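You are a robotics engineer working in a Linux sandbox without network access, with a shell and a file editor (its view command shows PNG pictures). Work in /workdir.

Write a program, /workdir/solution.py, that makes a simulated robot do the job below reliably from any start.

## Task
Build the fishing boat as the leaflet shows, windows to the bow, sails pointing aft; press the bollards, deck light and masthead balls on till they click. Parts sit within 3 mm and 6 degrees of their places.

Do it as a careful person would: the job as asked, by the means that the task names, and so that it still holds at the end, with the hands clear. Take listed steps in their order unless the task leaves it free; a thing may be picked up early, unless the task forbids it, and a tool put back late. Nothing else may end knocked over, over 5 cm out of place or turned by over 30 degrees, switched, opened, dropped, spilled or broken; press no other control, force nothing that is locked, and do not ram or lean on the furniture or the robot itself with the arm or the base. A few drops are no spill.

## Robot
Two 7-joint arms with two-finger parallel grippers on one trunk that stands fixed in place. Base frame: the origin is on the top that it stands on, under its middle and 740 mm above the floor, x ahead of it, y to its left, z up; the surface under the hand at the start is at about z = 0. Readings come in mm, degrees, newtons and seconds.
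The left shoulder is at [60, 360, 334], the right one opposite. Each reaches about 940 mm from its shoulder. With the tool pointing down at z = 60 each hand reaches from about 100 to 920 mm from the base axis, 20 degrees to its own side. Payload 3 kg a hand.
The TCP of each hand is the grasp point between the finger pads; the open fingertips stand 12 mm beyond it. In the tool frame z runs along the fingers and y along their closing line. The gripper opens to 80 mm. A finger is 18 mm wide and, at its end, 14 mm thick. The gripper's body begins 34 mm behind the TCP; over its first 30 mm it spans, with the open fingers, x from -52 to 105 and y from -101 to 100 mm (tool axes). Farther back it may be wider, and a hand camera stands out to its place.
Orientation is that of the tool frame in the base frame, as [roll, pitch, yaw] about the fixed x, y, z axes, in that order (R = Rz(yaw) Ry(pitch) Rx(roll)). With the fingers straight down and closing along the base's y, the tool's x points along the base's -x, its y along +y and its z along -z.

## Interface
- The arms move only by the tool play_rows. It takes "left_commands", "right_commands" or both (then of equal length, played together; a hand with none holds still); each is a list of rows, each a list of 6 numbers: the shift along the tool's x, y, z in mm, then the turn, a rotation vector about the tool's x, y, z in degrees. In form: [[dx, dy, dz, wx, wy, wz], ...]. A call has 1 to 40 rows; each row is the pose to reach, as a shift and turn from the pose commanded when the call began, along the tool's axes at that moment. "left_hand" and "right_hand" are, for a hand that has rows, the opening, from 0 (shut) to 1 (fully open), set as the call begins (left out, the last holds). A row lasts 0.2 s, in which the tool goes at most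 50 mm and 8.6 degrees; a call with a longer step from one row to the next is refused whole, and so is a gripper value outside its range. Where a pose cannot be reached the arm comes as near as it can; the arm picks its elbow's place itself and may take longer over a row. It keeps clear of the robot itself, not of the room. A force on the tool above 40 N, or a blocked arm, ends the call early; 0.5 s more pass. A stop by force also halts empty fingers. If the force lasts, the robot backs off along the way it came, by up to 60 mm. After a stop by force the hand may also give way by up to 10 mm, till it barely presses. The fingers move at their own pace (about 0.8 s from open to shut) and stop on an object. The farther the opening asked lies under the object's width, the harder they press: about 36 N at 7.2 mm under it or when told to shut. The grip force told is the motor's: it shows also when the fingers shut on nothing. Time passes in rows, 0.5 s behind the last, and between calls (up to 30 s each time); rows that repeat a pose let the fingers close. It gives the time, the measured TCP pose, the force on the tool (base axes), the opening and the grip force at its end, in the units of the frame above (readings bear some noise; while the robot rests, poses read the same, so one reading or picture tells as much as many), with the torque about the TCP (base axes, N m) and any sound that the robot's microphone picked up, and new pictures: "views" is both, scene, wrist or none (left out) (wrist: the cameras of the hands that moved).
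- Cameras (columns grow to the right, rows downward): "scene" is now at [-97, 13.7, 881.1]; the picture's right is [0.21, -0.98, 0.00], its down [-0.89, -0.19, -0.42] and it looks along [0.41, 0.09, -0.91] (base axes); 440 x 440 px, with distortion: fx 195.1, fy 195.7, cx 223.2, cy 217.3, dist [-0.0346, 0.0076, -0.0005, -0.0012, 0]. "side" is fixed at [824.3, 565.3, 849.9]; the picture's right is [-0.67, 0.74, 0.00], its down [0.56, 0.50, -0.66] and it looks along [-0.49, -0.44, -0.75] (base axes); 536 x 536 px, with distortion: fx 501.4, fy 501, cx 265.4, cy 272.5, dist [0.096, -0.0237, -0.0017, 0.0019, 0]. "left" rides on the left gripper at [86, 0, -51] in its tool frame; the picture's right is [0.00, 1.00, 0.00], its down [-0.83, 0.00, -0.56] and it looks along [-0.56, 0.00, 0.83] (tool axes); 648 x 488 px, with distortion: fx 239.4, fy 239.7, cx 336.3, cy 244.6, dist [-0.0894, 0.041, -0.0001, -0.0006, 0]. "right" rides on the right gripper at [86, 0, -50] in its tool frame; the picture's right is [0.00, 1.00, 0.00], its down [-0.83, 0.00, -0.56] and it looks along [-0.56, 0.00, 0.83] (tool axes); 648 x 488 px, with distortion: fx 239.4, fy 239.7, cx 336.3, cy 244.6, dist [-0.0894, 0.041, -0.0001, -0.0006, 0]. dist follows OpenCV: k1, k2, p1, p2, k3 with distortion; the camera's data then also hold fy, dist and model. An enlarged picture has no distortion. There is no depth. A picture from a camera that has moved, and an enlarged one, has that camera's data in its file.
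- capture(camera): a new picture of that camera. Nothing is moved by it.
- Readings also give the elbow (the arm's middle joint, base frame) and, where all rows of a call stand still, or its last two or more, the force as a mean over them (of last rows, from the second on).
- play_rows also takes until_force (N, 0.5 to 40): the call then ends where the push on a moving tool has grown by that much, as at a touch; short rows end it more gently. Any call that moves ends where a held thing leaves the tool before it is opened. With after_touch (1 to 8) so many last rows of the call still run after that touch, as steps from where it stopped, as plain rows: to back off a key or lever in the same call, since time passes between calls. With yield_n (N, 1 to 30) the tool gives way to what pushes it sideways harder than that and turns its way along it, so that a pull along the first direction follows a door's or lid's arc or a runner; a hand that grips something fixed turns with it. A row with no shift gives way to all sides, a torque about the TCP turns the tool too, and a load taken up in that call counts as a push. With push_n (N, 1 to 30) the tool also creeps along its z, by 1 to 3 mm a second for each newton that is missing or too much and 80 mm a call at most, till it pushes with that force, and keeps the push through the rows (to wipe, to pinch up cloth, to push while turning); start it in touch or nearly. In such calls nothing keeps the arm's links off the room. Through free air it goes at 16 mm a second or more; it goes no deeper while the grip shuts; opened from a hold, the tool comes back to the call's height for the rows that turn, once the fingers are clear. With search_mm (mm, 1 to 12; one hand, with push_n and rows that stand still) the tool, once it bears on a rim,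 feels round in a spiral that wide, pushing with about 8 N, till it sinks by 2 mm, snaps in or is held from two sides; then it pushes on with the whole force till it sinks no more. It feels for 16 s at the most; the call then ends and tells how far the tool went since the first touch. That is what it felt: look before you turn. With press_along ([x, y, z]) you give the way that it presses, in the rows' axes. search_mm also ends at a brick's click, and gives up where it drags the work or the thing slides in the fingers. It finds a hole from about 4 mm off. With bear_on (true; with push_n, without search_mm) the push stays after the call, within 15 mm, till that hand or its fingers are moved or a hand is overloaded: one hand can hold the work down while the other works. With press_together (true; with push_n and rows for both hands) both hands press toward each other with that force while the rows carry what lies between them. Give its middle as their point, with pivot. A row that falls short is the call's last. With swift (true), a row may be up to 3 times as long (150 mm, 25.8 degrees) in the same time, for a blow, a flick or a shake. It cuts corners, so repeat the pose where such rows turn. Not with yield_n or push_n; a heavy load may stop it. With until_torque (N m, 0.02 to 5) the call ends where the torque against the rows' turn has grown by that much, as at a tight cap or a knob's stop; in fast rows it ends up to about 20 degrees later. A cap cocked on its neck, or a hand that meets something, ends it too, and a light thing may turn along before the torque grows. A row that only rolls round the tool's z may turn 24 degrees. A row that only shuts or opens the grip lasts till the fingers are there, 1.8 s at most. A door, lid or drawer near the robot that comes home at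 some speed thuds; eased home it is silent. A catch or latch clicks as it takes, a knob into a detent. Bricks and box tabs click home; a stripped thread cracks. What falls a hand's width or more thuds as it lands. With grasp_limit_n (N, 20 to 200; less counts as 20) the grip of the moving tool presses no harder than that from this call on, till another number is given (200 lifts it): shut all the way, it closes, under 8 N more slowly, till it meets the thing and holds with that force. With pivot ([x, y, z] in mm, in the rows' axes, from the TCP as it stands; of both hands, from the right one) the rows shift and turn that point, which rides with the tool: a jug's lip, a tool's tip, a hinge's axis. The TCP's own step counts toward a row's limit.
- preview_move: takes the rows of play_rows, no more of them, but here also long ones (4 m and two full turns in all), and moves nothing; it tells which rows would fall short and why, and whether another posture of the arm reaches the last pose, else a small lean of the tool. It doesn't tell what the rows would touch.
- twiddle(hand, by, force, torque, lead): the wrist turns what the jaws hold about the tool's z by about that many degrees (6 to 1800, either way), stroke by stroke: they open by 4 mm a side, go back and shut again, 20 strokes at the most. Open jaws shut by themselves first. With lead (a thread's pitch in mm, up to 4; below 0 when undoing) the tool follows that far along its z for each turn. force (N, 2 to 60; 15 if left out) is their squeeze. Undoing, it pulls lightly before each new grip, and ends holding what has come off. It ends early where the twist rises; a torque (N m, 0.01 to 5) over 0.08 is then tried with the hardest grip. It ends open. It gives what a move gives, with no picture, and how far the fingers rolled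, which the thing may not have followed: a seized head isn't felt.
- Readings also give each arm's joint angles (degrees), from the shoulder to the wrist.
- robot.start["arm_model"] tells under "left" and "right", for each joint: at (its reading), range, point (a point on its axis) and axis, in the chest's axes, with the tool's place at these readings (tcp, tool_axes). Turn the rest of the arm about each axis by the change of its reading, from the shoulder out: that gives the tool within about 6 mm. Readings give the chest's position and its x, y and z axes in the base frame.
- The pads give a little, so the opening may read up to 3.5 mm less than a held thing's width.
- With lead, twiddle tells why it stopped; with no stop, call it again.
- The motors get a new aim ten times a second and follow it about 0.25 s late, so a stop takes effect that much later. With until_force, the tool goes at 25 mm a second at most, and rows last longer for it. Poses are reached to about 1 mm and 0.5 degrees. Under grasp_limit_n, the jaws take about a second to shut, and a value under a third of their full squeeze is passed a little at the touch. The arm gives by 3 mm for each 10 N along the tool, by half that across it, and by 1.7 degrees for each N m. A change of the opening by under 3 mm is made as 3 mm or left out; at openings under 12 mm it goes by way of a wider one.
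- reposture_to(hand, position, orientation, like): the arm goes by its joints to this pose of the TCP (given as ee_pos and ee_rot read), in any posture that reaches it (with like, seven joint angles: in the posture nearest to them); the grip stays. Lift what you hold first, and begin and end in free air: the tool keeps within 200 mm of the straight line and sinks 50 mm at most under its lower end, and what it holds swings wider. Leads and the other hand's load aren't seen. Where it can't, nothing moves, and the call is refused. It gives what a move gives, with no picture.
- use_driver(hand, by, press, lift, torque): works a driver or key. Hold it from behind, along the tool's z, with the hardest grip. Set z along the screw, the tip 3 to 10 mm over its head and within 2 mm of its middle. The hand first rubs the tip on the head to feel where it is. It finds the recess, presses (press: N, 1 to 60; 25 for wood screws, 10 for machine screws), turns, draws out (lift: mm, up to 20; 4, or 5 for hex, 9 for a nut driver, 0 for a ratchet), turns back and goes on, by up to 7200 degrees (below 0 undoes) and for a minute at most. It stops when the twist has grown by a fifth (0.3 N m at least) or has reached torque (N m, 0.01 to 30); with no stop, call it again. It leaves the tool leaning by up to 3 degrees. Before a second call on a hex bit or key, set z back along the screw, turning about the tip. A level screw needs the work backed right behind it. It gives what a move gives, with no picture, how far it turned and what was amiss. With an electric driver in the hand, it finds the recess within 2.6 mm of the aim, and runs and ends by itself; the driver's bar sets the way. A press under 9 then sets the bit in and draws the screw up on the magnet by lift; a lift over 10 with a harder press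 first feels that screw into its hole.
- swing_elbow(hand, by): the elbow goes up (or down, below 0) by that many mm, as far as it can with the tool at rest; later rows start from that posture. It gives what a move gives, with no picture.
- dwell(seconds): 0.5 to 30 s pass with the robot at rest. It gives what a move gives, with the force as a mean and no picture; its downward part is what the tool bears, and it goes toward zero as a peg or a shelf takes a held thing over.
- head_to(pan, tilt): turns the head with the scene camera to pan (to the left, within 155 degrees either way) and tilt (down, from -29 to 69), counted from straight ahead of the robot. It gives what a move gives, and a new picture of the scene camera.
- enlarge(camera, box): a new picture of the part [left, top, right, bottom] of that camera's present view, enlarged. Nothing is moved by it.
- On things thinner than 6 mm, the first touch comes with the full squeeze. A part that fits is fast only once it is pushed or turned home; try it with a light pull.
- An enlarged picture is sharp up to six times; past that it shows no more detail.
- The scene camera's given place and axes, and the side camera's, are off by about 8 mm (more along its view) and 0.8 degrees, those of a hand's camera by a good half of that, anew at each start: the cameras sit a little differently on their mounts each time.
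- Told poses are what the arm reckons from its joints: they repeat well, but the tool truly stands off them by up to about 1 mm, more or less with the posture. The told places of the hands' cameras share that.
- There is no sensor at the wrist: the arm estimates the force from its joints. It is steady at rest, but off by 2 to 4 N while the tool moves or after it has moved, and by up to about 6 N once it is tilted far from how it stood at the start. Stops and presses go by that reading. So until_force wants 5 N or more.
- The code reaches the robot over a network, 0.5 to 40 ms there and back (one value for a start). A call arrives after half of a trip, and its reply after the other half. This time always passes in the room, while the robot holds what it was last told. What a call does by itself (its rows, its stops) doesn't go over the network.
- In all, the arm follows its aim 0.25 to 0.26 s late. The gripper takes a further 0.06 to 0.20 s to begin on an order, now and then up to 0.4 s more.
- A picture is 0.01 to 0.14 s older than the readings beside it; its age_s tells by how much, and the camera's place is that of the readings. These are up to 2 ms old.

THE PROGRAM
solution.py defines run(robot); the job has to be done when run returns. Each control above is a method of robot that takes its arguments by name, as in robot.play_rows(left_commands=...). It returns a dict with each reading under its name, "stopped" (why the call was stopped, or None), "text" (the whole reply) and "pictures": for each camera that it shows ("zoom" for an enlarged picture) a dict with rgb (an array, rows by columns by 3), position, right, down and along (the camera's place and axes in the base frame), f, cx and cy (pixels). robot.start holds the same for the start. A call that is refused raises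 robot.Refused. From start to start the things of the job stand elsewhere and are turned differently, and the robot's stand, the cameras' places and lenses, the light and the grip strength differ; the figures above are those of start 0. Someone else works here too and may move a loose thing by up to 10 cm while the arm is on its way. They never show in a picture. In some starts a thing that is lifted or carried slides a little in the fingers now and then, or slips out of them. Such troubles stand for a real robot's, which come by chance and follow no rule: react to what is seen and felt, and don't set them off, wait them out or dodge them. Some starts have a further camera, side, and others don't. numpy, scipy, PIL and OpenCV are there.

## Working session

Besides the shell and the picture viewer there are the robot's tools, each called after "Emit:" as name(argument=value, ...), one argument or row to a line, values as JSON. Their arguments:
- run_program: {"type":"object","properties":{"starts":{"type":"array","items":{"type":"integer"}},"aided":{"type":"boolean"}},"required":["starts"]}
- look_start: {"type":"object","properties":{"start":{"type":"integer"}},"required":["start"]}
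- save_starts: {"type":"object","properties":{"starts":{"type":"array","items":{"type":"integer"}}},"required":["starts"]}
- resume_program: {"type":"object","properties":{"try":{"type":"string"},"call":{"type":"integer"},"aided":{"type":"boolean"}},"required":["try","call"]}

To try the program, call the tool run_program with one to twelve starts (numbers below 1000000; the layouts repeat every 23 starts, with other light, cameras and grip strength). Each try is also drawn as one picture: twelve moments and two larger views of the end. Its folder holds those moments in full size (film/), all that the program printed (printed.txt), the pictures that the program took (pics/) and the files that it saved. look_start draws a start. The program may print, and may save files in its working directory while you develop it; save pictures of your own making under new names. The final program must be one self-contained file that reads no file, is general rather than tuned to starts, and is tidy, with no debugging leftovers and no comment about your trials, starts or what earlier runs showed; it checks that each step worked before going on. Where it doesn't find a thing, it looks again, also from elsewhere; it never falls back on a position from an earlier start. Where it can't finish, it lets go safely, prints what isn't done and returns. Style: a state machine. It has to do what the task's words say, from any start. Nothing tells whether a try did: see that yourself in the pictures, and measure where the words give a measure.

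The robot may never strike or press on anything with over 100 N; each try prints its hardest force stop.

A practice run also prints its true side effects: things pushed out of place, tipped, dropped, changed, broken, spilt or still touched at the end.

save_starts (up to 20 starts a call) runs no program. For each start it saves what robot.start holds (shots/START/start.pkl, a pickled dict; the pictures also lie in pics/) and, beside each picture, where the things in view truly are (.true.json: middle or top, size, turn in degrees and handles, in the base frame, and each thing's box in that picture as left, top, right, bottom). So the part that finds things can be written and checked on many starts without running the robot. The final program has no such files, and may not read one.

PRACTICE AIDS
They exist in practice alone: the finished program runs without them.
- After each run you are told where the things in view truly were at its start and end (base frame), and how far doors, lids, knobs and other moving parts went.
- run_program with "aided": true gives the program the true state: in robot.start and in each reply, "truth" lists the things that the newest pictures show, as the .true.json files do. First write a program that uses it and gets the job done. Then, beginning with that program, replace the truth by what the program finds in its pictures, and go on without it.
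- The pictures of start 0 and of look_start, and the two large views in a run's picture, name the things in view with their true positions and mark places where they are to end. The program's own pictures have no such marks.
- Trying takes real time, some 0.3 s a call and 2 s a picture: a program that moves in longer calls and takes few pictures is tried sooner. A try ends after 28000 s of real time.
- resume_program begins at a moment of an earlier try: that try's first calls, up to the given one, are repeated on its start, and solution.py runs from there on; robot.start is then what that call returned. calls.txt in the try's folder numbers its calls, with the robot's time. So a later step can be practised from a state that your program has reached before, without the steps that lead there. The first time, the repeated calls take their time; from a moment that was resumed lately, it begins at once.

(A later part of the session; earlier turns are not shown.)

View /workdir/v/a.png

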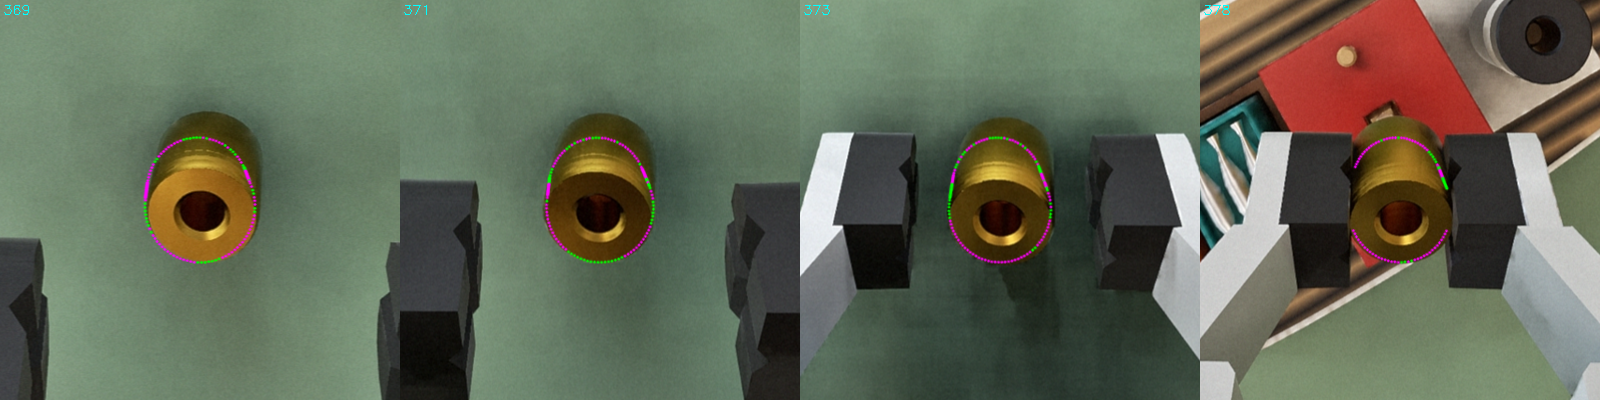

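```bash
cd /workdir && for d in runs/03[0-6]_*; do echo -n "$(basename $d | sed 's/_start/_/'):$(grep -c 'heard: snap' $d/log.txt)/$(grep -c '== push_home' $d/log.txt) "; done; echo; sed -n '275,405p' src/i_scout.py
```

```text
030_10:2/0 030_12:5/0 030_13:2/0 030_14:3/0 030_15:3/1 030_16:3/0 030_17:1/0 030_18:3/2 030_19:5/0 030_20:5/2 030_22:4/0 030_3:3/2 031_48:5/1 031_49:5/1 031_53:5/1 031_56:4/0 031_59:5/0 031_60:5/0 031_61:5/0 031_62:3/0 031_63:2/2 031_64:3/0 031_68:3/0 031_69:5/0 032_11:0/0 032_14:0/0 032_19:0/0 032_62:0/0 032_7:0/0 032_8:0/0 033_22:0/0 034_15:5/2 034_22:0/0 034_56:5/2 034_62:5/0 034_63:4/0 034_64:5/0 034_68:5/0 034_70:5/0 034_73:4/3 034_74:5/1 034_75:5/0 034_77:5/1 035_11:5/0 035_12:5/0 035_19:5/0 035_20:5/2 035_21:5/0 035_22:5/1 035_3:2/2 035_63:5/1 035_73:4/0 035_86:5/1 035_9:5/1 035_96:5/1 036_115:5/1 036_116:5/0 036_117:5/0 036_120:5/0 036_125:5/1 036_128:5/0 036_129:5/0 036_133:5/2 036_21:5/0 036_3:5/1 036_73:5/1 036_96:4/3 
    def loose(self, hand=None):
        """The parts that are not on the rack, on the boat or in that hand."""
        return [part for part in self.world.parts.values()
                if part.parent is None and (hand is None or part is not hand.load)]

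    def missing(self):
        """The steps whose parts have been lost and not found again."""
        return [step for step in STEPS if step in self.lost and self.world.parts[step].pose is None]

    def forget_moved(self, view, hand):
        """Forgets the place of a loose part where the picture shows the bare table instead."""
        for part in self.loose(hand):
            if part.pose is not None and np.linalg.norm(part.pose[:3, 3] - view.eye) < 450:
                points = carry(part.pose, (part.shape.corners + part.shape.middle) / 2)
                shown = view.shows(points, self.world.screens([part]), 3)
                if shown.mean() > 0.7 and view.sample(view.mask("table"), points[shown]).mean() > 0.8:
                    part.local = None

    def patches(self, view, foreign, floor, counts):
        """A halved picture's patches of a part's size, of the floor's points that count: (point, radius)."""
        where = np.argwhere(foreign)
        points = view.ground(2.0 * where[:, ::-1], floor + SPOT_HEIGHT * bool(floor))
        rays = points - view.eye
        asked = np.linalg.norm(rays[:, :2], axis=1) < -1.6 * rays[:, 2]
        asked[asked] = counts(points[asked])
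        asked[asked] = view.shows(points[asked], self.world.screens(), 3.5)
        foreign[tuple(where.T)] = asked
        labels, count = ndimage.label(ndimage.binary_dilation(foreign))
        found = []
        for label in range(1, count + 1):
            pixels = 2.0 * np.argwhere(foreign & (labels == label))[:, ::-1]
            points = view.ground(pixels, floor + SPOT_HEIGHT)
            point = (points.min(0) + points.max(0)) / 2
            pixel = 2 * (point - view.eye) @ view.pose[:3, 2] / view.focal[0]
            breadth = pixel + 4 * np.sqrt(abs(np.linalg.eigvalsh(np.cov(points[:, :2].T, bias=True))[0]))
            radius = np.linalg.norm(points - point, axis=1).max()
            if len(points) * pixel ** 2 > 45 and breadth > 7 and radius < 95 and view.within(pixels, 6).all():
                found.append((point, radius))
        return sorted(found, key=lambda spot: -spot[1])

    def spots(self, view):
        """What may be a part: on the table, anything unknown; on the boat and the rack, a lost part's colour."""
        world = self.world
        found = self.patches(view, ~view.mask("table")[::2, ::2], 0.0, lambda points: world.on_table(points, 8))
        for step, (thing, floor) in itertools.product(self.missing(), ((world.hull, DECK), (world.rack, RACK_TOP))):
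            coloured = ndimage.binary_opening(view.mask(step.kind.colours[0]), np.ones((4, 4)))[::2, ::2]
            found += self.patches(view, coloured, floor, lambda points, under=thing: screened(
                4000 * UP, points - (SPOT_HEIGHT + 4) * UP, [(under.shape, under.pose)], -2))
        return found

    def rests(self, kind):
        """The ways in which a loose part of that kind may lie."""
        if kind in self.tumbled or STANDS not in kind.ways:
            return kind.rests
        return kind.rests[:1 + kind.ways.index(STANDS)]

    def faced(self, views, part, pose):
        """The pose, turned end for end if the part's tokens say so; in doubt, the way that it was known to stand."""
        kind, ends = part.kind, 2 * (part.kind.flip == UPENDED)
        if not kind.flip or (ends and kind not in self.tumbled):
            return pose
        known = 0 if part.pose is None else 0.1 * round(pose[:3, ends] @ part.pose[:3, ends])
        return kind.flipped(pose) if facing(views, kind, pose) + known < 0 else pose

    def identify(self, hand, point, radius):
        """Looks closely at a spot, and notes the part that lies there; tells whether there was one."""
        view, floor = hand.look(point, 1.1 * radius + 12), round(point[2] - SPOT_HEIGHT)
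        view.screens = self.world.screens([*self.loose(hand), *self.world.clutter])
        around = point + grid(span(radius + 2, 1), span(radius + 2, 1), [0.0])
        around = around[view.shows(around, self.world.screens(self.world.clutter))]
        kinds = [step.kind for step in self.missing()] if floor else [part.kind for part in self.loose(hand)]
        sightings = [examine(view, kind, point, 6 + max(0.4 * kind.shape.radius, radius - 0.7 * kind.shape.radius),
                             self.rests(kind), floor)
                     for kind in dict.fromkeys(kinds) if view.sample(view.mask(kind.colours[0]), around).sum() > 25]
        best = max(sightings, key=lambda sighting: sighting.score, default=None)
        if best is None or not best.credible or (best.share < 0.45 if floor else ringed(view, best) < 0.6):
            return False
        if best.kind is MAST and best.share < 0.6:      # one long edge will match almost anything
            return False

        def doubt(part):
            """It is the part known to lie there, else a missing one, else the nearest, which has been moved."""
            return 12 if part.pose is None else gap(part.pose, best.pose)

        part = min((part for part in self.loose(hand) if part.kind is best.kind), key=doubt)
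        if doubt(part) < 140:
            part.put(self.faced([view], part, best.pose))
        return doubt(part) < 140

    def look_at_pegs(self, hand, wide):
        """Looks whether a lost part has dropped on to its peg on the rack or on the boat."""
        world = self.world
        for step in self.missing():
            part, homes = world.parts[step], [(world.seat(step), world.hull)]
            for home, parent in homes + ([(world.rack.pose @ frame(step.racked), world.rack)] if step.racked else []):
                top = carry(home, [part.shape.high * UP])
                if part.pose is None and np.linalg.norm(top - wide.eye) < 450 and wide.shows(top, margin=15)[0]:
                    part.put(home, parent)
                    sighting = self.measure_fitted([self.close_view(hand, part, 30)], step, home)
                    if sighting.cover < 0.25 or sighting.share < 0.5:
                        part.local = part.parent = None

    def wide(self, hand):
        view = self.balanced(hand.look(), hand.green)
        hand.green = view.green
        return view

    def scan(self, hand, view=None):
        """Takes in what a hand's camera shows; tells whether the hull and the rack still stand where they stood."""
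        world = self.world
        view = view or self.wide(hand)
        steady = [self.track(view, thing) for thing in (world.hull, world.rack, world.leaflet)]
        if False in steady[:2]:
            return False
        self.measure_table(view, 40)
        self.forget_moved(view, hand)
        self.look_at_pegs(hand, view)
        tried = list(self.strangers)
        spots = self.spots(view)
        while spots:
            point, radius = spots.pop(0)
            if all(np.linalg.norm(point - other) + abs(radius - size) > 8 + size / 4 for other, size in tried):
                tried.append((point, radius))
                if not self.identify(hand, point, radius):
                    self.strangers.append((point, radius))
                elif radius > 20:
                    spots = self.spots(view)
        shown = self.note_bare(view)
        self.searched[shown] |= self.bare[shown]
        return True
```

```bash
cd /workdir && python3 - <<'E'
import sys; sys.argv=['x']
exec(open('/workdir/dev/ev.py').read())
import re
for run in runs('28','29','30','31','34','35','36'):
    try: C=calls_of(run)
    except Exception: continue
    snaps=[c[0] for c in C if isinstance(c[3],dict) and 'snap' in str(c[3].get('heard'))]
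    st=[(int(m[1]),m[2],m[3]) for l in open(rundir(run)+'/log.txt') if (m:=re.match(r'\s*\[(\d+)\] == (\w+) (.*?) t=',l))]
    out=[]
    for s in STEPS:
        if s.kind.clicks:
            k=[i for i,x in enumerate(st) if x[2]==s.name]
            if k and st[k[-1]][1]=='check':
                a,b=st[k[0]][0],st[k[-1]][0]; n=[x for x in snaps if a<x<=b]; ph=sum(st[i][1]=='push_home' for i in k)
                if not n: out.append((s.name,'NOCLICK',ph))
                elif ph: out.append((s.name,'push',ph))
    if out: _print(run,out)
    calls_of.cache_clear()
E
```

```text
29_3 [('starboard bollard', 'push', 1), ('deck light', 'push', 1)]
29_7 [('deck light', 'push', 1)]
29_8 [('deck light', 'push', 1)]
29_9 [('deck light', 'push', 1)]
30_18 [('deck light', 'NOCLICK', 2)]
30_20 [('starboard bollard', 'push', 1), ('deck light', 'push', 1)]
30_3 [('starboard bollard', 'push', 1), ('deck light', 'push', 1)]
31_48 [('deck light', 'push', 1)]
31_49 [('starboard bollard', 'push', 1)]
31_53 [('starboard bollard', 'push', 1)]
31_63 [('starboard bollard', 'NOCLICK', 2)]
34_15 [('port bollard', 'push', 1), ('fore masthead ball', 'push', 1)]
34_56 [('starboard bollard', 'push', 1), ('deck light', 'push', 1)]
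34_73 [('starboard bollard', 'push', 1)]
34_74 [('fore masthead ball', 'push', 1)]
34_77 [('starboard bollard', 'push', 1)]
35_20 [('starboard bollard', 'push', 1), ('deck light', 'push', 1)]
35_3 [('deck light', 'NOCLICK', 2)]
35_63 [('aft masthead ball', 'push', 1)]
35_86 [('fore masthead ball', 'push', 1)]
35_9 [('deck light', 'push', 1)]
35_96 [('port bollard', 'push', 1)]
36_115 [('port bollard', 'push', 1)]
36_125 [('starboard bollard', 'push', 1)]
36_133 [('port bollard', 'push', 1), ('deck light', 'push', 1)]
36_3 [('deck light', 'push', 1)]
36_73 [('deck light', 'push', 1)]
36_96 [('starboard bollard', 'push', 1), ('deck light', 'NOCLICK', 2)]
```

```bash
cd /workdir && for x in "030_start18 deck light" "031_start63 starboard bollard"; do set -- $x; d=$1; shift; grep -n "== .* $* t=" runs/$d/log.txt | awk '{print $1,$3}' | sed 's/[0-9]*://' | tr '\n' ' ' | cut -c1-500; echo; done; python3 dev/tt.py 30_18 0 2000 "deck light" "cabin roof" | cut -c1-700
```

```text
[353] plan [353] approach [360] take [366] carry [371] sight [373] aim [377] press [382] lift_off [383] sight [385] aim [387] press [403] let_go [405] check [406] push_home [425] check [425] push_home [445] check 

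[118] plan [118] approach [123] take [129] carry [132] sight [134] aim [136] press [152] let_go [154] check [155] push_home [177] check [177] push_home [198] check 

30_18 345 cabin ro [175, 34, 146] y-117 t0 | 345 deck lig [303, -499, 8] y-166 t90 | 349 cabin ro [175, 35, 139] y-118 t0 | 350 cabin ro [174, 35, 128] y-118 t0 | 366 deck lig [302, -499, 84] y-98 t90 | 368 deck lig [424, -419, 57] y-147 t107 | 369 deck lig [451, -104, 91] y-94 t74 | 370 deck lig [176, 35, 188] y-30 t0 | 374 deck lig [175, 36, 150] y-30 t0 | 378 deck lig [175, 35, 145] y-30 t0 | 379 cabin ro [175, 35, 128] y-118 t0 | 388 deck lig [176, 35, 144] y-31 t7 | 420 deck lig [177, 34, 142] y-31 t13 | 444 deck lig [176, 36, 140] y-30 t7
```

```bash
cd /workdir && python3 - <<'E'
import sys; sys.argv=['x']
exec(open('/workdir/dev/ev.py').read())
T=collections.defaultdict(set); where=collections.Counter()
for run in runs(*map(str,range(14,37))):
    try: C=calls_of(run)
    except Exception: continue
    cnt=collections.Counter()
    for c in C:
        if isinstance(c[3],dict):
            if 'snap' in str(c[3].get('heard')): where[c[1]]+=1
            for t in c[3].get('truth') or []:
                if t['centre'][2]<32 and (t.get('tilt') or 0)>8: cnt[t['name'],round(t['tilt']/4)*4]+=1
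    for (n,t),k in cnt.items():
        if k>7: T[n,t].add(run)
    calls_of.cache_clear()
_print(where); _print([(k,len(v) if len(v)>1 else list(v)[0]) for k,v in sorted(T.items())])
E
```

```text
Counter({'play_rows': 359})
[(('deck light', 88), 109), (('deck light', 156), '36_96'), (('deckhouse', 180), '36_3'), (('green side lamp', 88), '31_62'), (('mast', 80), '30_18'), (('mast', 88), 3), (('mast', 96), '30_14'), (('mast collar', 88), 3), (('orange sail', 88), 2), (('orange sail', 120), '30_15'), (('smokestack', 88), '31_53'), (('teal fish load', 88), '35_73'), (('wheelhouse', 88), 2), (('white sail', 88), 4), (('white sail', 92), '31_64'), (('winch drum', 180), '21_9')]
```

```bash
cd /workdir && python3 dev/tt.py 36_3 0 2000 "deckhouse" | cut -c1-900; bash dev/seg.sh 36_3 192 250 "==|BLOCK|find_again|rows1 " | cut -c1-130 | head -40; python3 dev/tt.py 21_9 0 2000 "winch drum" | cut -c1-600
```

```text
36_3 224 deckhous [219, -325, 76] y144 t30 | 225 deckhous [303, -282, 73] y150 t32 | 227 deckhous [288, -318, 111] y-99 t91 | 228 deckhous [290, -316, 126] y-149 t107 | 229 deckhous [289, -316, 59] y-150 t107 | 230 deckhous [290, -316, 51] y-151 t108 | 231 deckhous [326, -296, 15] y-150 t177 | 250 deckhous [323, -298, 88] y-150 t180 | 251 deckhous [346, 39, 200] y-102 t179 | 252 deckhous [288, 122, 234] y-90 t179 | 253 deckhous [288, 121, 174] y-90 t180 | 257 deckhous [287, 121, 152] y-90 t180 | 263 deckhous [288, 122, 145] y-90 t180 | 264 deckhous [288, 122, 75] y-90 t180
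[192] == plan deckhouse t=266 m311
[192] == approach deckhouse t=266 m311
[198] l rows1 [0. 0 0. 0 0. 0.] left_hand=0.99 -> [201.0, -261.9, 99.1] F [-0.8, 0.2, -0.5] w 79.8 0.1
[200] find_again: (216.02 -316.88 0.00 | yaw 109.2 lean 0)
[200] == take deckhouse t=294 m311
[205] l rows1 [0. 0 0. 0 0. 0.] left_hand=0 -> [200.2, -269.4, 24.4] F [-0.7, -0.4, -0.1] w 0 21.2
[206] l rows1 [0. 0 0. 0 0. 0.] left_hand=0.99 -> [200.2, -269.3, 24.3] F [-0.7, -0.4, -0.1] w 78.9 0
[206] BLOCKED the grip missed the part
[206] == recover deckhouse t=302 m311
[207] == search deckhouse t=304 m311
[207] == plan deckhouse t=304 m311
[207] == approach deckhouse t=304 m311
[211] l rows1 [0. 0 0. 0 0. 0.] left_hand=1.0 -> [239.4, -339.8, 98.5] F [0.6, -0.4, 0.7] w 78.9 0.1
[213] == search deckhouse t=323 m311
[213] == plan deckhouse t=323 m311
[213] == approach deckhouse t=323 m311
[215] l rows1 [0. 0 0. 0 0. 0.] left_hand=0.91 -> [233.9, -361.6, 97.5] F [-0.7, 0.6, -0.1] w 73.1 0.1
[217] find_again: (205.48 -336.35 -0.00 | yaw 127.1 lean 0)
[217] == take deckhouse t=341 m311
[222] l rows1 [0. 0 0. 0 0. 0.] left_hand=0 -> [221.6, -357.2, 22.3] F [-0.6, 0.6, 0.9] w 55.4 26.7
[223] == carry deckhouse t=349 m311
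[226] == plan deckhouse t=352 m311
[226] == carry deckhouse t=352 m311
[228] == set_aside deckhouse t=360 m311
[231] l rows1 [0. 0 0. 0 0. 0.] left_hand=0.76 -> [305.2, -307.3, 79.0] F [-2.5, -0.8, 1.5] w 60.9 0.1
[232] == plan deckhouse t=368 m311
[232] == approach deckhouse t=368 m311
[237] r rows1 [0. 0 0. 0 0. 0.] right_hand=0.82 -> [308.8, -304.3, 145.0] F [-2.6, 1.6, 0.5] w 66.1 0.1
[239] == search deckhouse t=393 m311
[239] == plan deckhouse t=393 m311
[239] == approach deckhouse t=393 m311
[242] r rows1 [0. 0 0. 0 0. 0.] right_hand=0.82 -> [341.1, -285.7, 103.5] F [-1.9, -0.4, 0.3] w 66.1 0.1
[244] find_again: (322.65 -297.56 0.00 | yaw 30.2 lean 0)
[244] == take deckhouse t=403 m311
[249] r rows1 [0. 0 0. 0 0. 0.] right_hand=0 -> [344.8, -284.8, 29.5] F [-0.9, 1.2, 2.5] w 53.9 26.9
[250] == carry deckhouse t=412 m311
21_9 0 winch dr [144, -209, 11] y142 t0 | 71 winch dr [98, -221, 11] y74 t180 | 85 winch dr [99, -220, 87] y74 t180 | 86 winch dr [229, -182, 129] y59 t163 | 87 winch dr [277, -43, 124] y-29 t180 | 91 winch dr [276, -43, 94] y-29 t180 | 93 winch dr [276, -44, 90] y-29 t180 | 96 winch dr [276, -43, 86] y-29 t180 | 98 winch dr [276, -43, 75] y-29 t180
```

```bash
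cd /workdir && python3 - <<'E'
import sys; sys.path.insert(0,'dev')
from ed import *
sub('d_kit.py','''ON_PORT, ON_STARBOARD, ON_LEECH = (-90, 0, 0), (90, 0, 0), (0, -119, 0)
BOX_WAYS = (STANDS, LIES, UPENDED, ON_PORT)
''','''ON_PORT, ON_STARBOARD, ON_LEECH, ON_DOME = (-90, 0, 0), (90, 0, 0), (0, -119, 0), (0, 157, 0)
BOX_WAYS, DOME_WAYS = (STANDS, LIES, UPENDED, ON_PORT), (STANDS, LIES, UPENDED, ON_DOME)
''')
sub('d_kit.py','span(20 * (way != STANDS), 0.5)','span(20 * (way not in (STANDS, ON_DOME)), 0.5)')
sub('d_kit.py','''        return rests


def lamp(''','''        return rests

    @property
    def usual_rests(self):
        """Those that it is found in unless it has tumbled."""
        return self.rests[:1 + self.ways.index(STANDS)] if STANDS in self.ways else self.rests


def lamp(''')
sub('d_kit.py','''(colour,), widths=(13,), holds=(10.5,), grippable=(0, 12))''','''(colour,), widths=(13,), holds=(10.5,), grippable=(0, 12), ways=DOME_WAYS)''')
sub('d_kit.py','''grippable=(0, 16), clicks=True)''','''grippable=(0, 16), clicks=True, ways=DOME_WAYS)''')
sub('d_kit.py','''grippable=(0, 12), clicks=True)''','''grippable=(0, 12), clicks=True, ways=DOME_WAYS)''')
sub('d_kit.py','''                  ("gold",), widths=(16,), holds=(11, 13), grippable=(0, 15), clicks=True, ways=(LIES, STANDS))''','''                  ("gold",), widths=(16,), holds=(11, 13), grippable=(0, 15), clicks=True,
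                  ways=(LIES, STANDS, UPENDED, ON_DOME))''')
sub('i_scout.py','''        if kind in self.tumbled or STANDS not in kind.ways:
            return kind.rests
        return kind.rests[:1 + kind.ways.index(STANDS)]
''','''        return kind.rests if kind in self.tumbled else kind.usual_rests
''')
sub('g_plan.py','''        rests = [rest @ turn for rest, _ in part.kind.rests if lean_of(rest) < 112
''','''        rests = part.kind.rests if lean_of(part.pose) > 60 else part.kind.usual_rests
        rests = [rest @ turn for rest, _ in rests if lean_of(rest) < 112
''')
sub('f_world.py','''    def other(self, arm):''','''    def floors(self):
        """The things on which a part may come to lie, with the heights of their tops."""
        boxes = [(part, step.seat[2] + step.kind.grippable[1]) for step, part in self.parts.items()
                 if part.parent is self.hull and len(step.kind.widths) == 2]
        return [(self.hull, DECK), (self.rack, RACK_TOP), *boxes]

    def other(self, arm):''')
sub('i_scout.py','itertools.product(self.missing(), ((world.hull, DECK), (world.rack, RACK_TOP))):','itertools.product(self.missing(), world.floors()):')
sub('i_scout.py','''            sighting = examine(view, part.kind, carry(part.pose, part.shape.middle), 12, rests,
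                               min((0.0, RACK_TOP, DECK), key=lambda floor: abs(floor - lowest)))
''','''            floor = min([0.0, *(top for _, top in self.world.floors())], key=lambda top: abs(top - lowest))
            sighting = examine(view, part.kind, carry(part.pose, part.shape.middle), 12, rests, floor)
''')
sub('i_scout.py','span(20 * size, 1 / lever)','span(36 * size, 1 / lever)')
sub('j_builder.py','''            if turned or tipped or self.faults()[0] > (2.5 if self.felt else 5):''','''            if turned or tipped or step.kind.clicks or self.faults()[0] > 5:''')
E
python3 build.py dev/tail.py dev/opt.py; python3 dev/n14.py 36_3:226; cat dev/n12.py | head -40
```

```text
[0]   measure_grip: [7.5, -0.0, 2.1, -0.0, 14.3, -0.0] share 0.69 0.20 part (298.21 -279.13 70.20 | yaw 149.8 lean 14.6) 1.3s

# identify regression: all close looks at small round parts, scores of every kind and rest (all tumbled)
exec(open('/workdir/dev/ev.py').read())
import re
small=[WINCH,BOLLARD,DECK_LIGHT,STEPS[10].kind,STEPS[11].kind,COLLAR,BALL]
R_=collections.defaultdict(list)
for run in runs(*A):
    d=json.loads(open(rundir(run)+'/snaps.jsonl').readline())
    for l in open(rundir(run)+'/log.txt'):
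        m=re.match(r'\[(\d+)\]\s+identify: \[(.*?)\] r(\d+) (STRANGER)?',l)
        if not m or int(m[1])>d['call']: continue
        point=np.array(m[2].split(),float); radius=float(m[3]); b,h,v=stage(at(run,int(m[1])))
        near=min(STEPS,key=lambda s:np.linalg.norm(np.array(d['things'][s.name][0])[:2,3]-point[:2]) if not s.racked else 1e9)
        true=None if m[4] or np.linalg.norm(np.array(d['things'][near.name][0])[:2,3]-point[:2])>30 else near.kind
        v.screens=b.world.screens([*b.scout.loose(h),*b.world.clutter])
        around = point + grid(span(radius + 2, 1), span(radius + 2, 1), [0.0]); around = around[v.shows(around, b.world.screens(b.world.clutter))]
        res=[]
        for kind in dict.fromkeys(small+[true]*(true is not None)):
            if v.sample(v.mask(kind.colours[0]),around).sum()>25:
                for k,rest in enumerate(kind.rests if kind in small else kind.rests[:1]):
                    s=examine(v,kind,point,6 + max(0.4 * kind.shape.radius, radius - 0.7 * kind.shape.radius),[rest])
                    res.append((kind is true and k==0,s.score,kname(kind)[:8]+str(k),s))
        right=max((r[1] for r in res if r[0]),default=0); wrong=max((r for r in res if not r[0]),default=(0,0,'',None),key=lambda r:r[1])
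        if true: R_[kname(true)].append((right,right-wrong[1]))
        if (true and right-wrong[1]<.15) or (not true and wrong[3] and wrong[3].credible): _print(run,m[1],true and kname(true),'%.2f'%right,wrong[2],'%.2f'%wrong[1],'ring %.2f'%ringed(v,wrong[3]) if wrong[3] else '',flush=True)
    builder.cache_clear(); calls_of.cache_clear(); looks.cache_clear()
for k,x in R_.items(): _print(k,len(x),np.min(x,0).round(2).tolist(),np.median(x,0).round(2).tolist())
```

View /workdir/v/a.png

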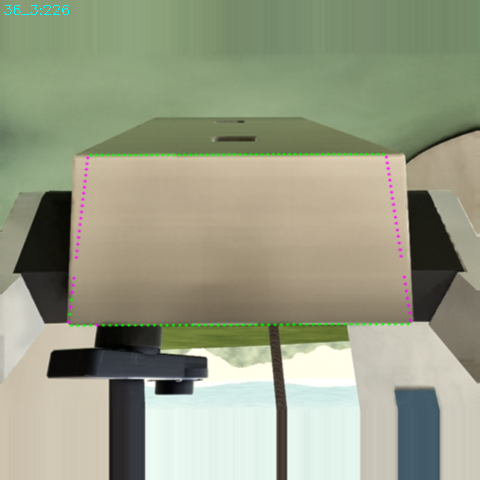

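```bash
cd /workdir && python3 - <<'E'
import sys; sys.path.insert(0,'dev')
from ed import *
sub('i_scout.py','span(36 * size, 1 / lever)','span(20 * size, 1 / lever)')
E
python3 build.py dev/tail.py dev/opt.py; python3 - <<'E'
import sys; sys.argv=['x']
exec(open('/workdir/dev/ev.py').read())
for c in (364,369,371):
    b,h,v=stage(at('36_96',c)); v.screens=[]
    _print(c,[(round(s.score,2),pp(s.pose)) for s in (examine(v,DECK_LIGHT,np.array([207.8,-385.3,12]),11,[r]) for r in DECK_LIGHT.rests)])
E
time python3 dev/n12.py 36_3 36_96 36_115 36_116 36_120 36_125
```

```text
364 [(1.26, '(197.40 -389.01 7.90 | yaw -51.9 lean 90.0)'), (1.42, '(209.02 -386.15 0.00 | yaw -0.0 lean 0.0)'), (1.27, '(208.67 -385.76 20.20 | yaw 0.0 lean 180.0)'), (1.71, '(209.63 -385.42 19.56 | yaw 18.2 lean 157.0)')]
369 [(1.25, '(216.26 -383.37 7.90 | yaw 36.9 lean 90.0)'), (1.31, '(208.81 -385.84 -0.00 | yaw 0.0 lean 0.0)'), (1.23, '(208.00 -386.15 20.20 | yaw 0.0 lean 180.0)'), (1.7, '(209.30 -385.82 19.56 | yaw 15.0 lean 157.0)')]
371 [(1.24, '(215.74 -382.12 7.90 | yaw 24.7 lean 90.0)'), (1.12, '(208.99 -386.07 -0.00 | yaw 0.0 lean 0.0)'), (1.16, '(207.91 -386.43 20.20 | yaw 0.0 lean 180.0)'), (1.54, '(209.40 -386.07 19.56 | yaw 13.9 lean 157.0)')]
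36_3 40 mast collar 1.63 mast col1 1.49 ring 0.98
36_96 40 red side lamp 1.72 red side1 1.61 ring 0.98
36_115 26 fore masthead ball 1.59 fore mas2 1.50 ring 0.98
36_115 56 None 0.00 fore mas1 1.37 ring 0.17
36_115 60 red side lamp 1.59 red side3 1.49 ring 0.82
36_116 39 mast collar 1.70 mast col1 1.55 ring 0.98
36_116 53 None 0.00 port bol3 1.36 ring 0.02
36_116 61 None 0.00 fore mas1 1.07 ring 0.44
36_120 26 green side lamp 1.42 green si3 1.50 ring 0.92
36_120 52 None 0.00 port bol3 1.31 ring 0.02
36_120 57 None 0.00 fore mas1 1.07 ring 0.83
36_120 79 red side lamp 1.58 red side3 1.54 ring 0.78
36_125 21 red side lamp 1.38 red side3 1.45 ring 0.88
wheelhouse 6 [1.36, 0.49] [1.66, 0.64]
deckhouse 6 [1.29, 0.81] [1.62, 1.02]
cabin roof 6 [1.66, 0.62] [1.71, 0.8]
teal fish load 6 [1.53, 1.06] [1.63, 1.6]
smokestack 7 [1.03, 0.24] [1.46, 0.52]
orange fish load 6 [1.49, 1.49] [1.65, 1.65]
deck light 6 [1.69, 0.21] [1.72, 0.38]
winch drum 6 [1.5, 0.48] [1.73, 0.55]
port bollard 12 [1.49, 0.15] [1.62, 0.4]
red side lamp 6 [1.38, -0.07] [1.65, 0.11]
mast collar 6 [1.5, 0.14] [1.63, 0.23]
fore masthead ball 12 [1.59, 0.09] [1.77, 0.24]
green side lamp 6 [1.42, -0.08] [1.62, 0.19]
real	3m33.143s
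user	3m57.736s
sys	0m2.111s
```

```bash
cd /workdir && python3 - <<'E'
import sys; sys.path.insert(0,'dev')
from ed import *
sub('d_kit.py','''(colour,), widths=(13,), holds=(10.5,), grippable=(0, 12), ways=DOME_WAYS)''','''(colour,), widths=(13,), holds=(10.5,), grippable=(0, 12))''')
E
grep -n "passed its limit" runs/036_start73/log.txt | cut -c1-120; bash dev/seg.sh 36_96 560 700 "== (plan|approach|take|recover|look)|BLOCK|identify|find_again|missing" | uniq -f2 | cut -c1-110 | head -50
```

```text
794:   [555] l rows8 [-22.5   0.4  27.4   0.1  -0.   -0.1] until_force=10 -> [239.0, 398.2, 15.3] F [0.2, 2.0, 1.1] w 30
[560] next_target: [210. -30. 0.] missing ['red side lamp']
[563] next_target: [260. 150. 0.] missing ['red side lamp']
[565] next_target: [200. -80. 0.] missing ['red side lamp']
[568] next_target: [250. 0 0.] missing ['red side lamp']
[570] next_target: [190. 80. 0.] missing ['red side lamp']
[572] next_target: [290. 110. 0.] missing ['red side lamp']
[575] next_target: [410. 290. 0.] missing ['red side lamp']
[577] next_target: [180. 10. 0.] missing ['red side lamp']
[580] next_target: [220. 180. 0.] missing ['red side lamp']
[583] next_target: [ 230. -120. 0.] missing ['red side lamp']
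[585] next_target: [410. 340. 0.] missing ['red side lamp']
[589] next_target: [280. 40. 0.] missing ['red side lamp']
[592] next_target: [380. 250. 0.] missing ['red side lamp']
[595] next_target: [150. -80. 0.] missing ['red side lamp']
[599] next_target: [440. 380. 0.] missing ['red side lamp']
[604] next_target: [250. -70. 0.] missing ['red side lamp']
[608] next_target: [300. 180. 0.] missing ['red side lamp']
[611] next_target: [460. 280. 0.] missing ['red side lamp']
[613] next_target: [390. 400. 0.] missing ['red side lamp']
[615] next_target: [ 180. -140. 0.] missing ['red side lamp']
[619] next_target: [190. 130. 0.] missing ['red side lamp']
[623] identify: [341.9 23.7 12. ] r8 STRANGER
[623] next_target: [460. 330. 0.] missing ['red side lamp']
[627] next_target: [440. 430. 0.] missing ['red side lamp']
[629] next_target: [430. 240. 0.] missing ['red side lamp']
[632] next_target: [360. 330. 0.] missing ['red side lamp']
[634] next_target: [150. -30. 0.] missing ['red side lamp']
[638] next_target: [ 30. 540. 0.] missing ['red side lamp']
[638] next_target: [ 630. -350. 0.] missing ['red side lamp']
[641] next_target: [ 90. -500. 0.] missing ['red side lamp']
[644] next_target: [ 520. -530. 0.] missing ['red side lamp']
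[648] identify: [ 652.7 -500.3 12. ] r34 STRANGER
[648] next_target: [490. 410. 0.] missing ['red side lamp']
[653] next_target: [380. 450. 0.] missing ['red side lamp']
[655] next_target: [ 30. 480. 0.] missing ['red side lamp']
[655] next_target: None missing ['red side lamp']
[655] BLOCKED a part is nowhere to be seen
[655] == recover red side lamp t=764 m295
[655] next_target: [230. 50. 0.] missing ['red side lamp']
[659] next_target: [250. 100. 0.] missing ['red side lamp']
[661] next_target: [220. -30. 0.] missing ['red side lamp']
[664] next_target: [260. 150. 0.] missing ['red side lamp']
[666] next_target: [190. -70. 0.] missing ['red side lamp']
[669] next_target: [260. 10. 0.] missing ['red side lamp']
[672] next_target: [200. 90. 0.] missing ['red side lamp']
[674] next_target: [190. 10. 0.] missing ['red side lamp']
[677] next_target: [310. 150. 0.] missing ['red side lamp']
[680] next_target: [ 230. -100. 0.] missing ['red side lamp']
[683] next_target: [410. 290. 0.] missing ['red side lamp']
[686] next_target: [220. 180. 0.] missing ['red side lamp']
```

```bash
cd /workdir && python3 dev/tt.py 36_96 500 900 "red side lamp" "cabin roof"| cut -c1-700; bash dev/seg.sh 36_96 536 560 "==|measure_fit" | cut -c1-120 | head; bash dev/seg.sh 36_96 700 740 "==|measure_fit" | grep -v search | cut -c1-120 | tail -6; bash dev/seg.sh 36_73 547 562 | cut -c1-250; sed -n 794p runs/036_start73/log.txt | cut -c100-420
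```

```text
36_96 500 cabin ro [233, 61, 127] y76 t1 | 500 red side [169, 243, 9] y-1 t0 | 534 red side [170, 243, 85] y-1 t0 | 535 red side [440, 85, 348] y-17 t8 | 536 red side [253, 55, 187] y60 t1 | 540 red side [254, 56, 147] y60 t1 | 542 red side [254, 56, 143] y60 t1 | 543 cabin ro [233, 61, 128] y77 t0 | 545 red side [254, 55, 138] y60 t0
[537] == sight red side lamp t=618 m286
[539] == aim red side lamp t=618 m286
[541] == set_on red side lamp t=620 m286
[548] == let_go red side lamp t=626 m286
[550] == check red side lamp t=629 m286
[551] measure_fitted: 1 cover 0.92 share 0.12 off [0.15, -0.16, 0.06] [0, 0, 0]
[554] measure_fitted: 2 cover 0.94 share 0.13 off [0.09, -0.12, 0.01] [0, 0, 0]
[554] == search red side lamp t=630 m286
[557] measure_fitted: 1 cover 0.98 share 0.14 off [0.14, -0.14, 0.05] [0, 0, -0.2]
[557] == search red side lamp t=632 m286
[729] == set_on green side lamp t=837 m295
[736] == let_go green side lamp t=843 m295
[738] == check green side lamp t=845 m295
[739] measure_fitted: 1 cover 0.67 share 0.85 off [1.7, 0.18, 0.1] [0, 0, 0]
[739] == plan fore mast t=845 m295
[739] == approach fore mast t=845 m295
[549] l rows1 [0. 0 0. 0 0. 0.] left_hand=0.39 -> [239.3, 397.6, 90.5] F [1.4, 2.1, -0.1] w 30.8 0.1
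[551] identify: [ 92.5 436.4 12. ] r13 STRANGER
[552] find_again: (236.41 397.30 -0.00 | yaw 0 lean 0)
[552] == take mast collar t=689 m287
[553] l rows4 [-25.8 0.4 31. 0 0 -0.1] uf=10 -> [239.6, 397.7, 50.1] F [1.7, 3.0, 0.2] w 30.8 0.1
[554] triangulate: 2 (236.41 397.30 -0.30 | yaw 15.0 lean 0) [-30.38, 0.39, 40.79]
[555] l rows8 [-22.5 0.4 27.4 0.1 0 -0.1] uf=10 -> [239.0, 398.2, 15.3] F [0.2, 2.0, 1.1] w 30.8 0 stopped in row 8 (left hand): the force on the tool passed its limit at 40 N
[556] triangulate: 3 (236.43 397.30 -0.40 | yaw 15.0 lean 0) [-8.33, -0.23, 13.89]
[557] l rows1 [0. 0 0. 0 0. 0.] left_hand=0 -> [239.0, 398.2, 15.3] F [0.2, 2.3, 0.1] w 18.0 25.9
[558] l rows7 [ 48.5 0 -57.7 0 0. 0 ] -> [238.3, 398.8, 90.5] F [0, 2.0, 0.4] w 18.0 25.5
[558] == carry mast collar t=697 m287
[561] measure_grip: [0, 0, 0.1, 0, 0, 0] share 0.63 0.63 part (198.14 -82.11 226.95 | yaw -43.8 lean 0.1)
[561] == sight mast collar t=701 m287
[562] l rows3 [-19.2 0 -16.1 0 0. 0 ] uf=10 -> [219.5, -100.6, 241.7] F [-1.4, 3.5, 1.8] w 18.0 25.8
2, 2.0, 1.1] w 30.8 0.0 stopped in row 8 (left hand): the force on the tool passed its limit at 40 N (the readings are from after the stop); the commanded pose is now the measured one
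```

```bash
cd /workdir && python3 dev/n4.py 36_96 "red side lamp" 551 554 557; cat > dev/n16.py <<'E'
# lowest point of the hand's model at the end of each descent, against the force
exec(open('/workdir/dev/ev.py').read())
rows=[]
for run in runs(*A):
    C=calls_of(run)
    for i,(n,name,k,r) in enumerate(C):
        if name=='play_rows' and k.get('until_force')==10 and isinstance(r,dict):
            h='left' if 'left_commands' in k else 'right'
            if r[h+'_ee_pos'][2]>40: continue
            P=frame(r[h+'_ee_pos'],rotation=Rotation.from_euler('xyz',r[h+'_ee_rot'],degrees=True).as_matrix())
            c=hand_centres(P[None],np.array([r[h+'_grip_width']]))[0]; z=c[:,2]-HAND['radius']; j=z.argmin()
            body=(HAND['jaw']==0); zb=z[body].min()
            if r['stopped'] or r[h+'_ft_force'][2]>3.5 or zb<3: rows.append((round(float(zb),1),round(float(z[~body].min()),1),int(slant(P)),run,n,h[0],r[h+'_ft_force'][2],(r['stopped'] or '')[55:75]))
    calls_of.cache_clear()
for r in sorted(rows): _print(r)
E
python3 dev/n16.py 31 34 35 36 | head -50; grep -n "HAND = \|def hand_spheres" -A22 src/e_arm.py | head -60
```

```text
(1.2, 3.0, 52, '35_96', 441, 'r', 0.5, '')
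(1.4, 4.1, 53, '34_73', 427, 'r', 1.7, '')
(1.4, 4.2, 53, '36_96', 353, 'r', 1.9, '')
(1.5, 1.6, 51, '34_77', 613, 'l', 3.1, '')
(2.0, 4.8, 53, '34_68', 625, 'r', 1.2, '')
(2.2, 3.7, 53, '36_73', 373, 'r', 2.6, '')
(2.2, 6.6, 55, '35_22', 631, 'r', -1.0, '')
(2.4, 1.4, 50, '35_19', 631, 'r', 2.8, '')
(2.7, 1.6, 50, '31_69', 612, 'l', -0.7, '')
(2.8, 1.3, 49, '34_68', 534, 'r', -0.5, '')
(2.8, 1.4, 50, '36_129', 572, 'l', -0.7, '')
(14.6, 1.5, 39, '36_73', 555, 'l', 1.1, 'sed its limit at 40 ')
(14.9, 1.8, 40, '36_96', 803, 'l', 3.6, '')
(24.4, 1.2, 14, '31_62', 1974, 'r', 3.8, '')
(27.8, 1.5, 27, '36_128', 316, 'l', 3.9, '')
(28.5, 2.4, 28, '36_128', 68, 'l', 4.4, '')
(32.7, 1.2, 22, '31_61', 352, 'l', 3.8, '')
(41.6, 15.1, 28, '34_73', 214, 'r', 4.1, '')
(47.6, 1.7, 0, '36_133', 735, 'r', 3.6, '')
(47.7, 1.8, 0, '34_62', 621, 'r', 3.8, '')
(48.3, 2.4, 0, '34_62', 382, 'r', 3.7, '')
(56.5, 11.3, 0, '36_116', 175, 'r', 3.8, '')
(57.2, 11.6, 0, '34_70', 151, 'r', 5.1, '')
39:HAND = SPHERES[SPHERES["link"] == TOOL]
40-
41-
42-def hand_centres(poses, openings):
43-    """Where the hand's spheres are (n, spheres, 3) at the tool poses."""
44-    at = np.tile(HAND["at"], (len(poses), 1, 1))
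45-    at[..., 1] += np.multiply.outer(openings, HAND["jaw"]) / 2
46-    return at @ poses[:, :3, :3].transpose(0, 2, 1) + poses[:, None, :3, 3]
47-
48-
49-def finger_shape():
50-    """One finger as its camera sees it, the pad's face at y = 0."""
51-    side = [(8.8, -5.1), (8.8, 8.7), (7.9, 10.8), (5.8, 11.7)]
52-    outline = side + [(-x, z) for x, z in side[::-1]]
53-    stem = np.array([rectangle(18, 7.3, -5.1, 0, 11.9), rectangle(21, 13.7, -22.4, 0, 18.9),
54-                     rectangle(21, 13.7, -35, 0, 18.9)])
55-    return Shape([plate(outline, 0, 9.5)], plain=[plate(outline, 9.5, 14.3), stem], step=0.5)
56-
57-
58-FINGER = finger_shape()
59-PALM = Shape(plain=[block(40, 202, -120, -34)])
60-
61-
```

View /workdir/v/a.png

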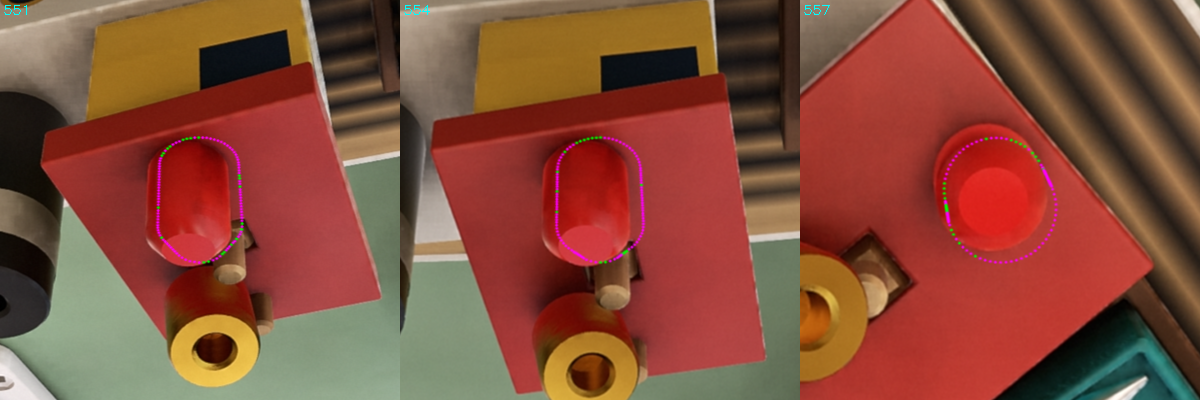

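```bash
cd /workdir && python3 - <<'E'
import sys; sys.path.insert(0,'dev')
from ed import *
sub('i_scout.py','''        if step.racked or kind is BALL:
            poses = [leaning''','''        if step.racked or step.on:
            poses = [leaning''')
sub('i_scout.py','''"""How a mast, or what it carries, leans in its play; it stands about at that pose."""''','''"""How a part stands in the play of its socket, or of what carries it; it stands about at that pose."""''')
sub('g_plan.py','[:, 2].min() + 0.6 - bottoms.min(1), 0))','[:, 2].min() + 1 - bottoms.min(1), 0))')
E
python3 build.py dev/tail.py dev/opt.py; cat > dev/n17.py <<'E'
# n17.py RUNS : first inspection of lamps and collar
exec(open('/workdir/dev/ev.py').read())
for run in runs(*A):
    out=[]
    for e in looks(run):
        if 'inspect' in e['caller'] and 'close_view' in e['caller']:
            b=builder(run); b.todo=[s for s in STEPS if s.name not in e['done']]; s=b.step
            if not ('lamp' in s.name or 'collar' in s.name): continue
            b,h,v=stage(e); part=b.world.parts[s]
            if part.parent is not b.world.hull: continue
            v.screens=b.world.screens([part,*b.world.clutter]); g=b.scout.measure_fitted([v],s,b.world.seat(s))
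            out.append('%s c%.2f s%.2f z%.1f l%.0f'%(s.name[:4],g.cover,g.share,part.local[2,3]-s.seat[2],lean_of(part.local)))
    _print(run,out,flush=True); builder.cache_clear(); calls_of.cache_clear(); looks.cache_clear()
E
python3 dev/n17.py 36; sed -n '/def take/,/def replan_place/p' src/j_builder.py | tail -12
```

```text
36_115 ['red  c0.97 s0.92 z0.1 l0', 'gree c0.61 s0.91 z-0.1 l0', 'mast c0.56 s0.67 z0.0 l1']
36_116 ['red  c0.93 s0.89 z1.5 l1', 'gree c0.45 s0.79 z-0.0 l0', 'mast c0.82 s0.58 z-0.0 l0']
36_117 ['red  c0.94 s0.72 z0.0 l1', 'red  c0.97 s0.65 z0.2 l0', 'gree c0.63 s0.72 z0.1 l0', 'mast c0.65 s0.63 z0.0 l0', 'mast c0.57 s0.68 z0.2 l0']
36_120 ['red  c0.95 s0.86 z-0.0 l0', 'gree c0.53 s0.69 z-0.0 l0', 'mast c0.74 s0.57 z-0.0 l1']
36_125 ['red  c0.94 s0.98 z1.1 l0', 'gree c0.62 s0.81 z0.1 l0', 'mast c0.52 s0.66 z-0.0 l0']
36_128 ['red  c0.97 s0.82 z0.1 l0', 'gree c0.71 s0.85 z0.0 l0', 'mast c0.76 s0.62 z0.1 l0']
36_129 ['red  c0.90 s0.95 z-0.1 l0', 'gree c0.43 s0.74 z-0.0 l0', 'mast c0.48 s0.76 z0.0 l1']
36_133 ['red  c0.93 s0.78 z-0.0 l0', 'red  c0.92 s0.77 z0.1 l0', 'gree c0.60 s0.90 z0.1 l0', 'mast c0.56 s0.71 z0.1 l0']
36_21 ['red  c0.93 s0.77 z0.1 l0', 'gree c0.56 s0.69 z-0.0 l1', 'mast c0.57 s0.60 z0.1 l0']
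36_3 ['red  c0.86 s0.86 z0.1 l0', 'gree c0.71 s0.74 z0.1 l0']
36_73 ['red  c0.97 s0.78 z-0.1 l1', 'red  c0.97 s0.71 z-0.1 l0', 'gree c0.67 s0.83 z0.0 l1', 'mast c0.50 s0.64 z0.0 l1']
36_96 ['red  c0.97 s0.65 z0.1 l1', 'red  c0.98 s0.61 z0.1 l0', 'red  c0.98 s0.44 z0.1 l3', 'gree c0.67 s0.85 z0.1 l0', 'mast c0.62 s0.67 z-0.0 l0']
            hand.release(hold["opening"])
            self.world.refused[hand.arm].append(self.transfer.pick.posture)
            raise Trouble("the grip missed the part")
        if not hand.withdraw(**({"until_force": 14} if parent else {})) and parent:
            hand.way_out = top
            hand.glide(pose @ hand.grip, 5, until_force=10)
            hand.let_go(hold["opening"], pose, parent)
            raise Blocked("the part didn't come free")
        self.setbacks = 0
        return State.CARRY

    def replan_place(self, choices):
```

```bash
cd /workdir && python3 - <<'E'
import sys; sys.path.insert(0,'dev')
from ed import *
sub('j_builder.py','''            hand.let_go(hold["opening"], pose, parent)
            raise Blocked("the part didn't come free")
''','''            hand.let_go(hold["opening"], pose, parent)
            if part.kind.clicks:        # it is fast after all
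                return self.tick_off()
            raise Blocked("the part didn't come free")
''')
sub('j_builder.py','''                return State.PLAN
        part.local = frame(step.seat, yaw_of(part.local))
        self.todo.remove(step)
        self.attempts, self.put_off = Counter(), set()
''','''                return State.PLAN
        return self.tick_off()

    def tick_off(self):
        self.part.local = frame(self.step.seat, yaw_of(self.part.local))
        self.todo.remove(self.step)
        self.attempts, self.put_off, self.rejected = Counter(), set(), False
''')
E
python3 dev/lint.py; cat > dev/opt.py <<'E'
OPT['stop']=None
ATTEMPTS=30
OPT['drops']=[['fore mast','aft mast','orange sail','white sail','orange sail','white sail'],['teal fish load','orange fish load','port bollard','deck light','fore masthead ball','green side lamp','wheelhouse','deckhouse','cabin roof']]
OPT['lift']=0.3
OPT['seed']=5
E
python3 build.py dev/tail.py dev/opt.py; rm -rf runs/035_*/pics runs/035_*/film; mkdir -p bak/src_19 && cp src/*.py bak/src_19/; sed -n '126,152p' dev/tail.py | cut -c1-220
```

```text
unused top []
watch_states()
DROPS={}
def load_name(h): return next((s.name for s,p in h.world.parts.items() if p is h.load),None)
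def force_drop(h):
    DROPS.pop(load_name(h)); say('FORCED DROP',load_name(h),pp(h.load.pose))
    REC.play_rows(**{h.name+'_commands':STANDSTILL*3,h.name+'_hand':min(1,(h.opening+7)/80)})
    h.play(STANDSTILL,0)
_wd=Hand.withdraw
def wd(h,**o):
    d=DROPS.get(load_name(h))
    if d and d[0]=='lift' and G.get('STATE')=='take':
        h.glide(raised(h.pose,min(d[1],h.way_out-h.pose[2,3]),h.lean),12,**o); force_drop(h)
    return _wd(h,**o)
Hand.withdraw=wd
_rp=Hand.reposture
def rp(h,q):
    r=_rp(h,q); d=DROPS.get(load_name(h))
    if r and d and d[0]=='carry' and G.get('STATE')=='carry':
        d[1]-=1
        if d[1]<=0: force_drop(h)
    return r
Hand.reposture=rp
def run(robot):
    global REC,LOG,EV
    REC=Rec(robot); t0=time.time()
    if REC.f: LOG=open('log.txt','w'); EV=open('events.pkl','wb')
    b=G['B']=Builder(REC)
```

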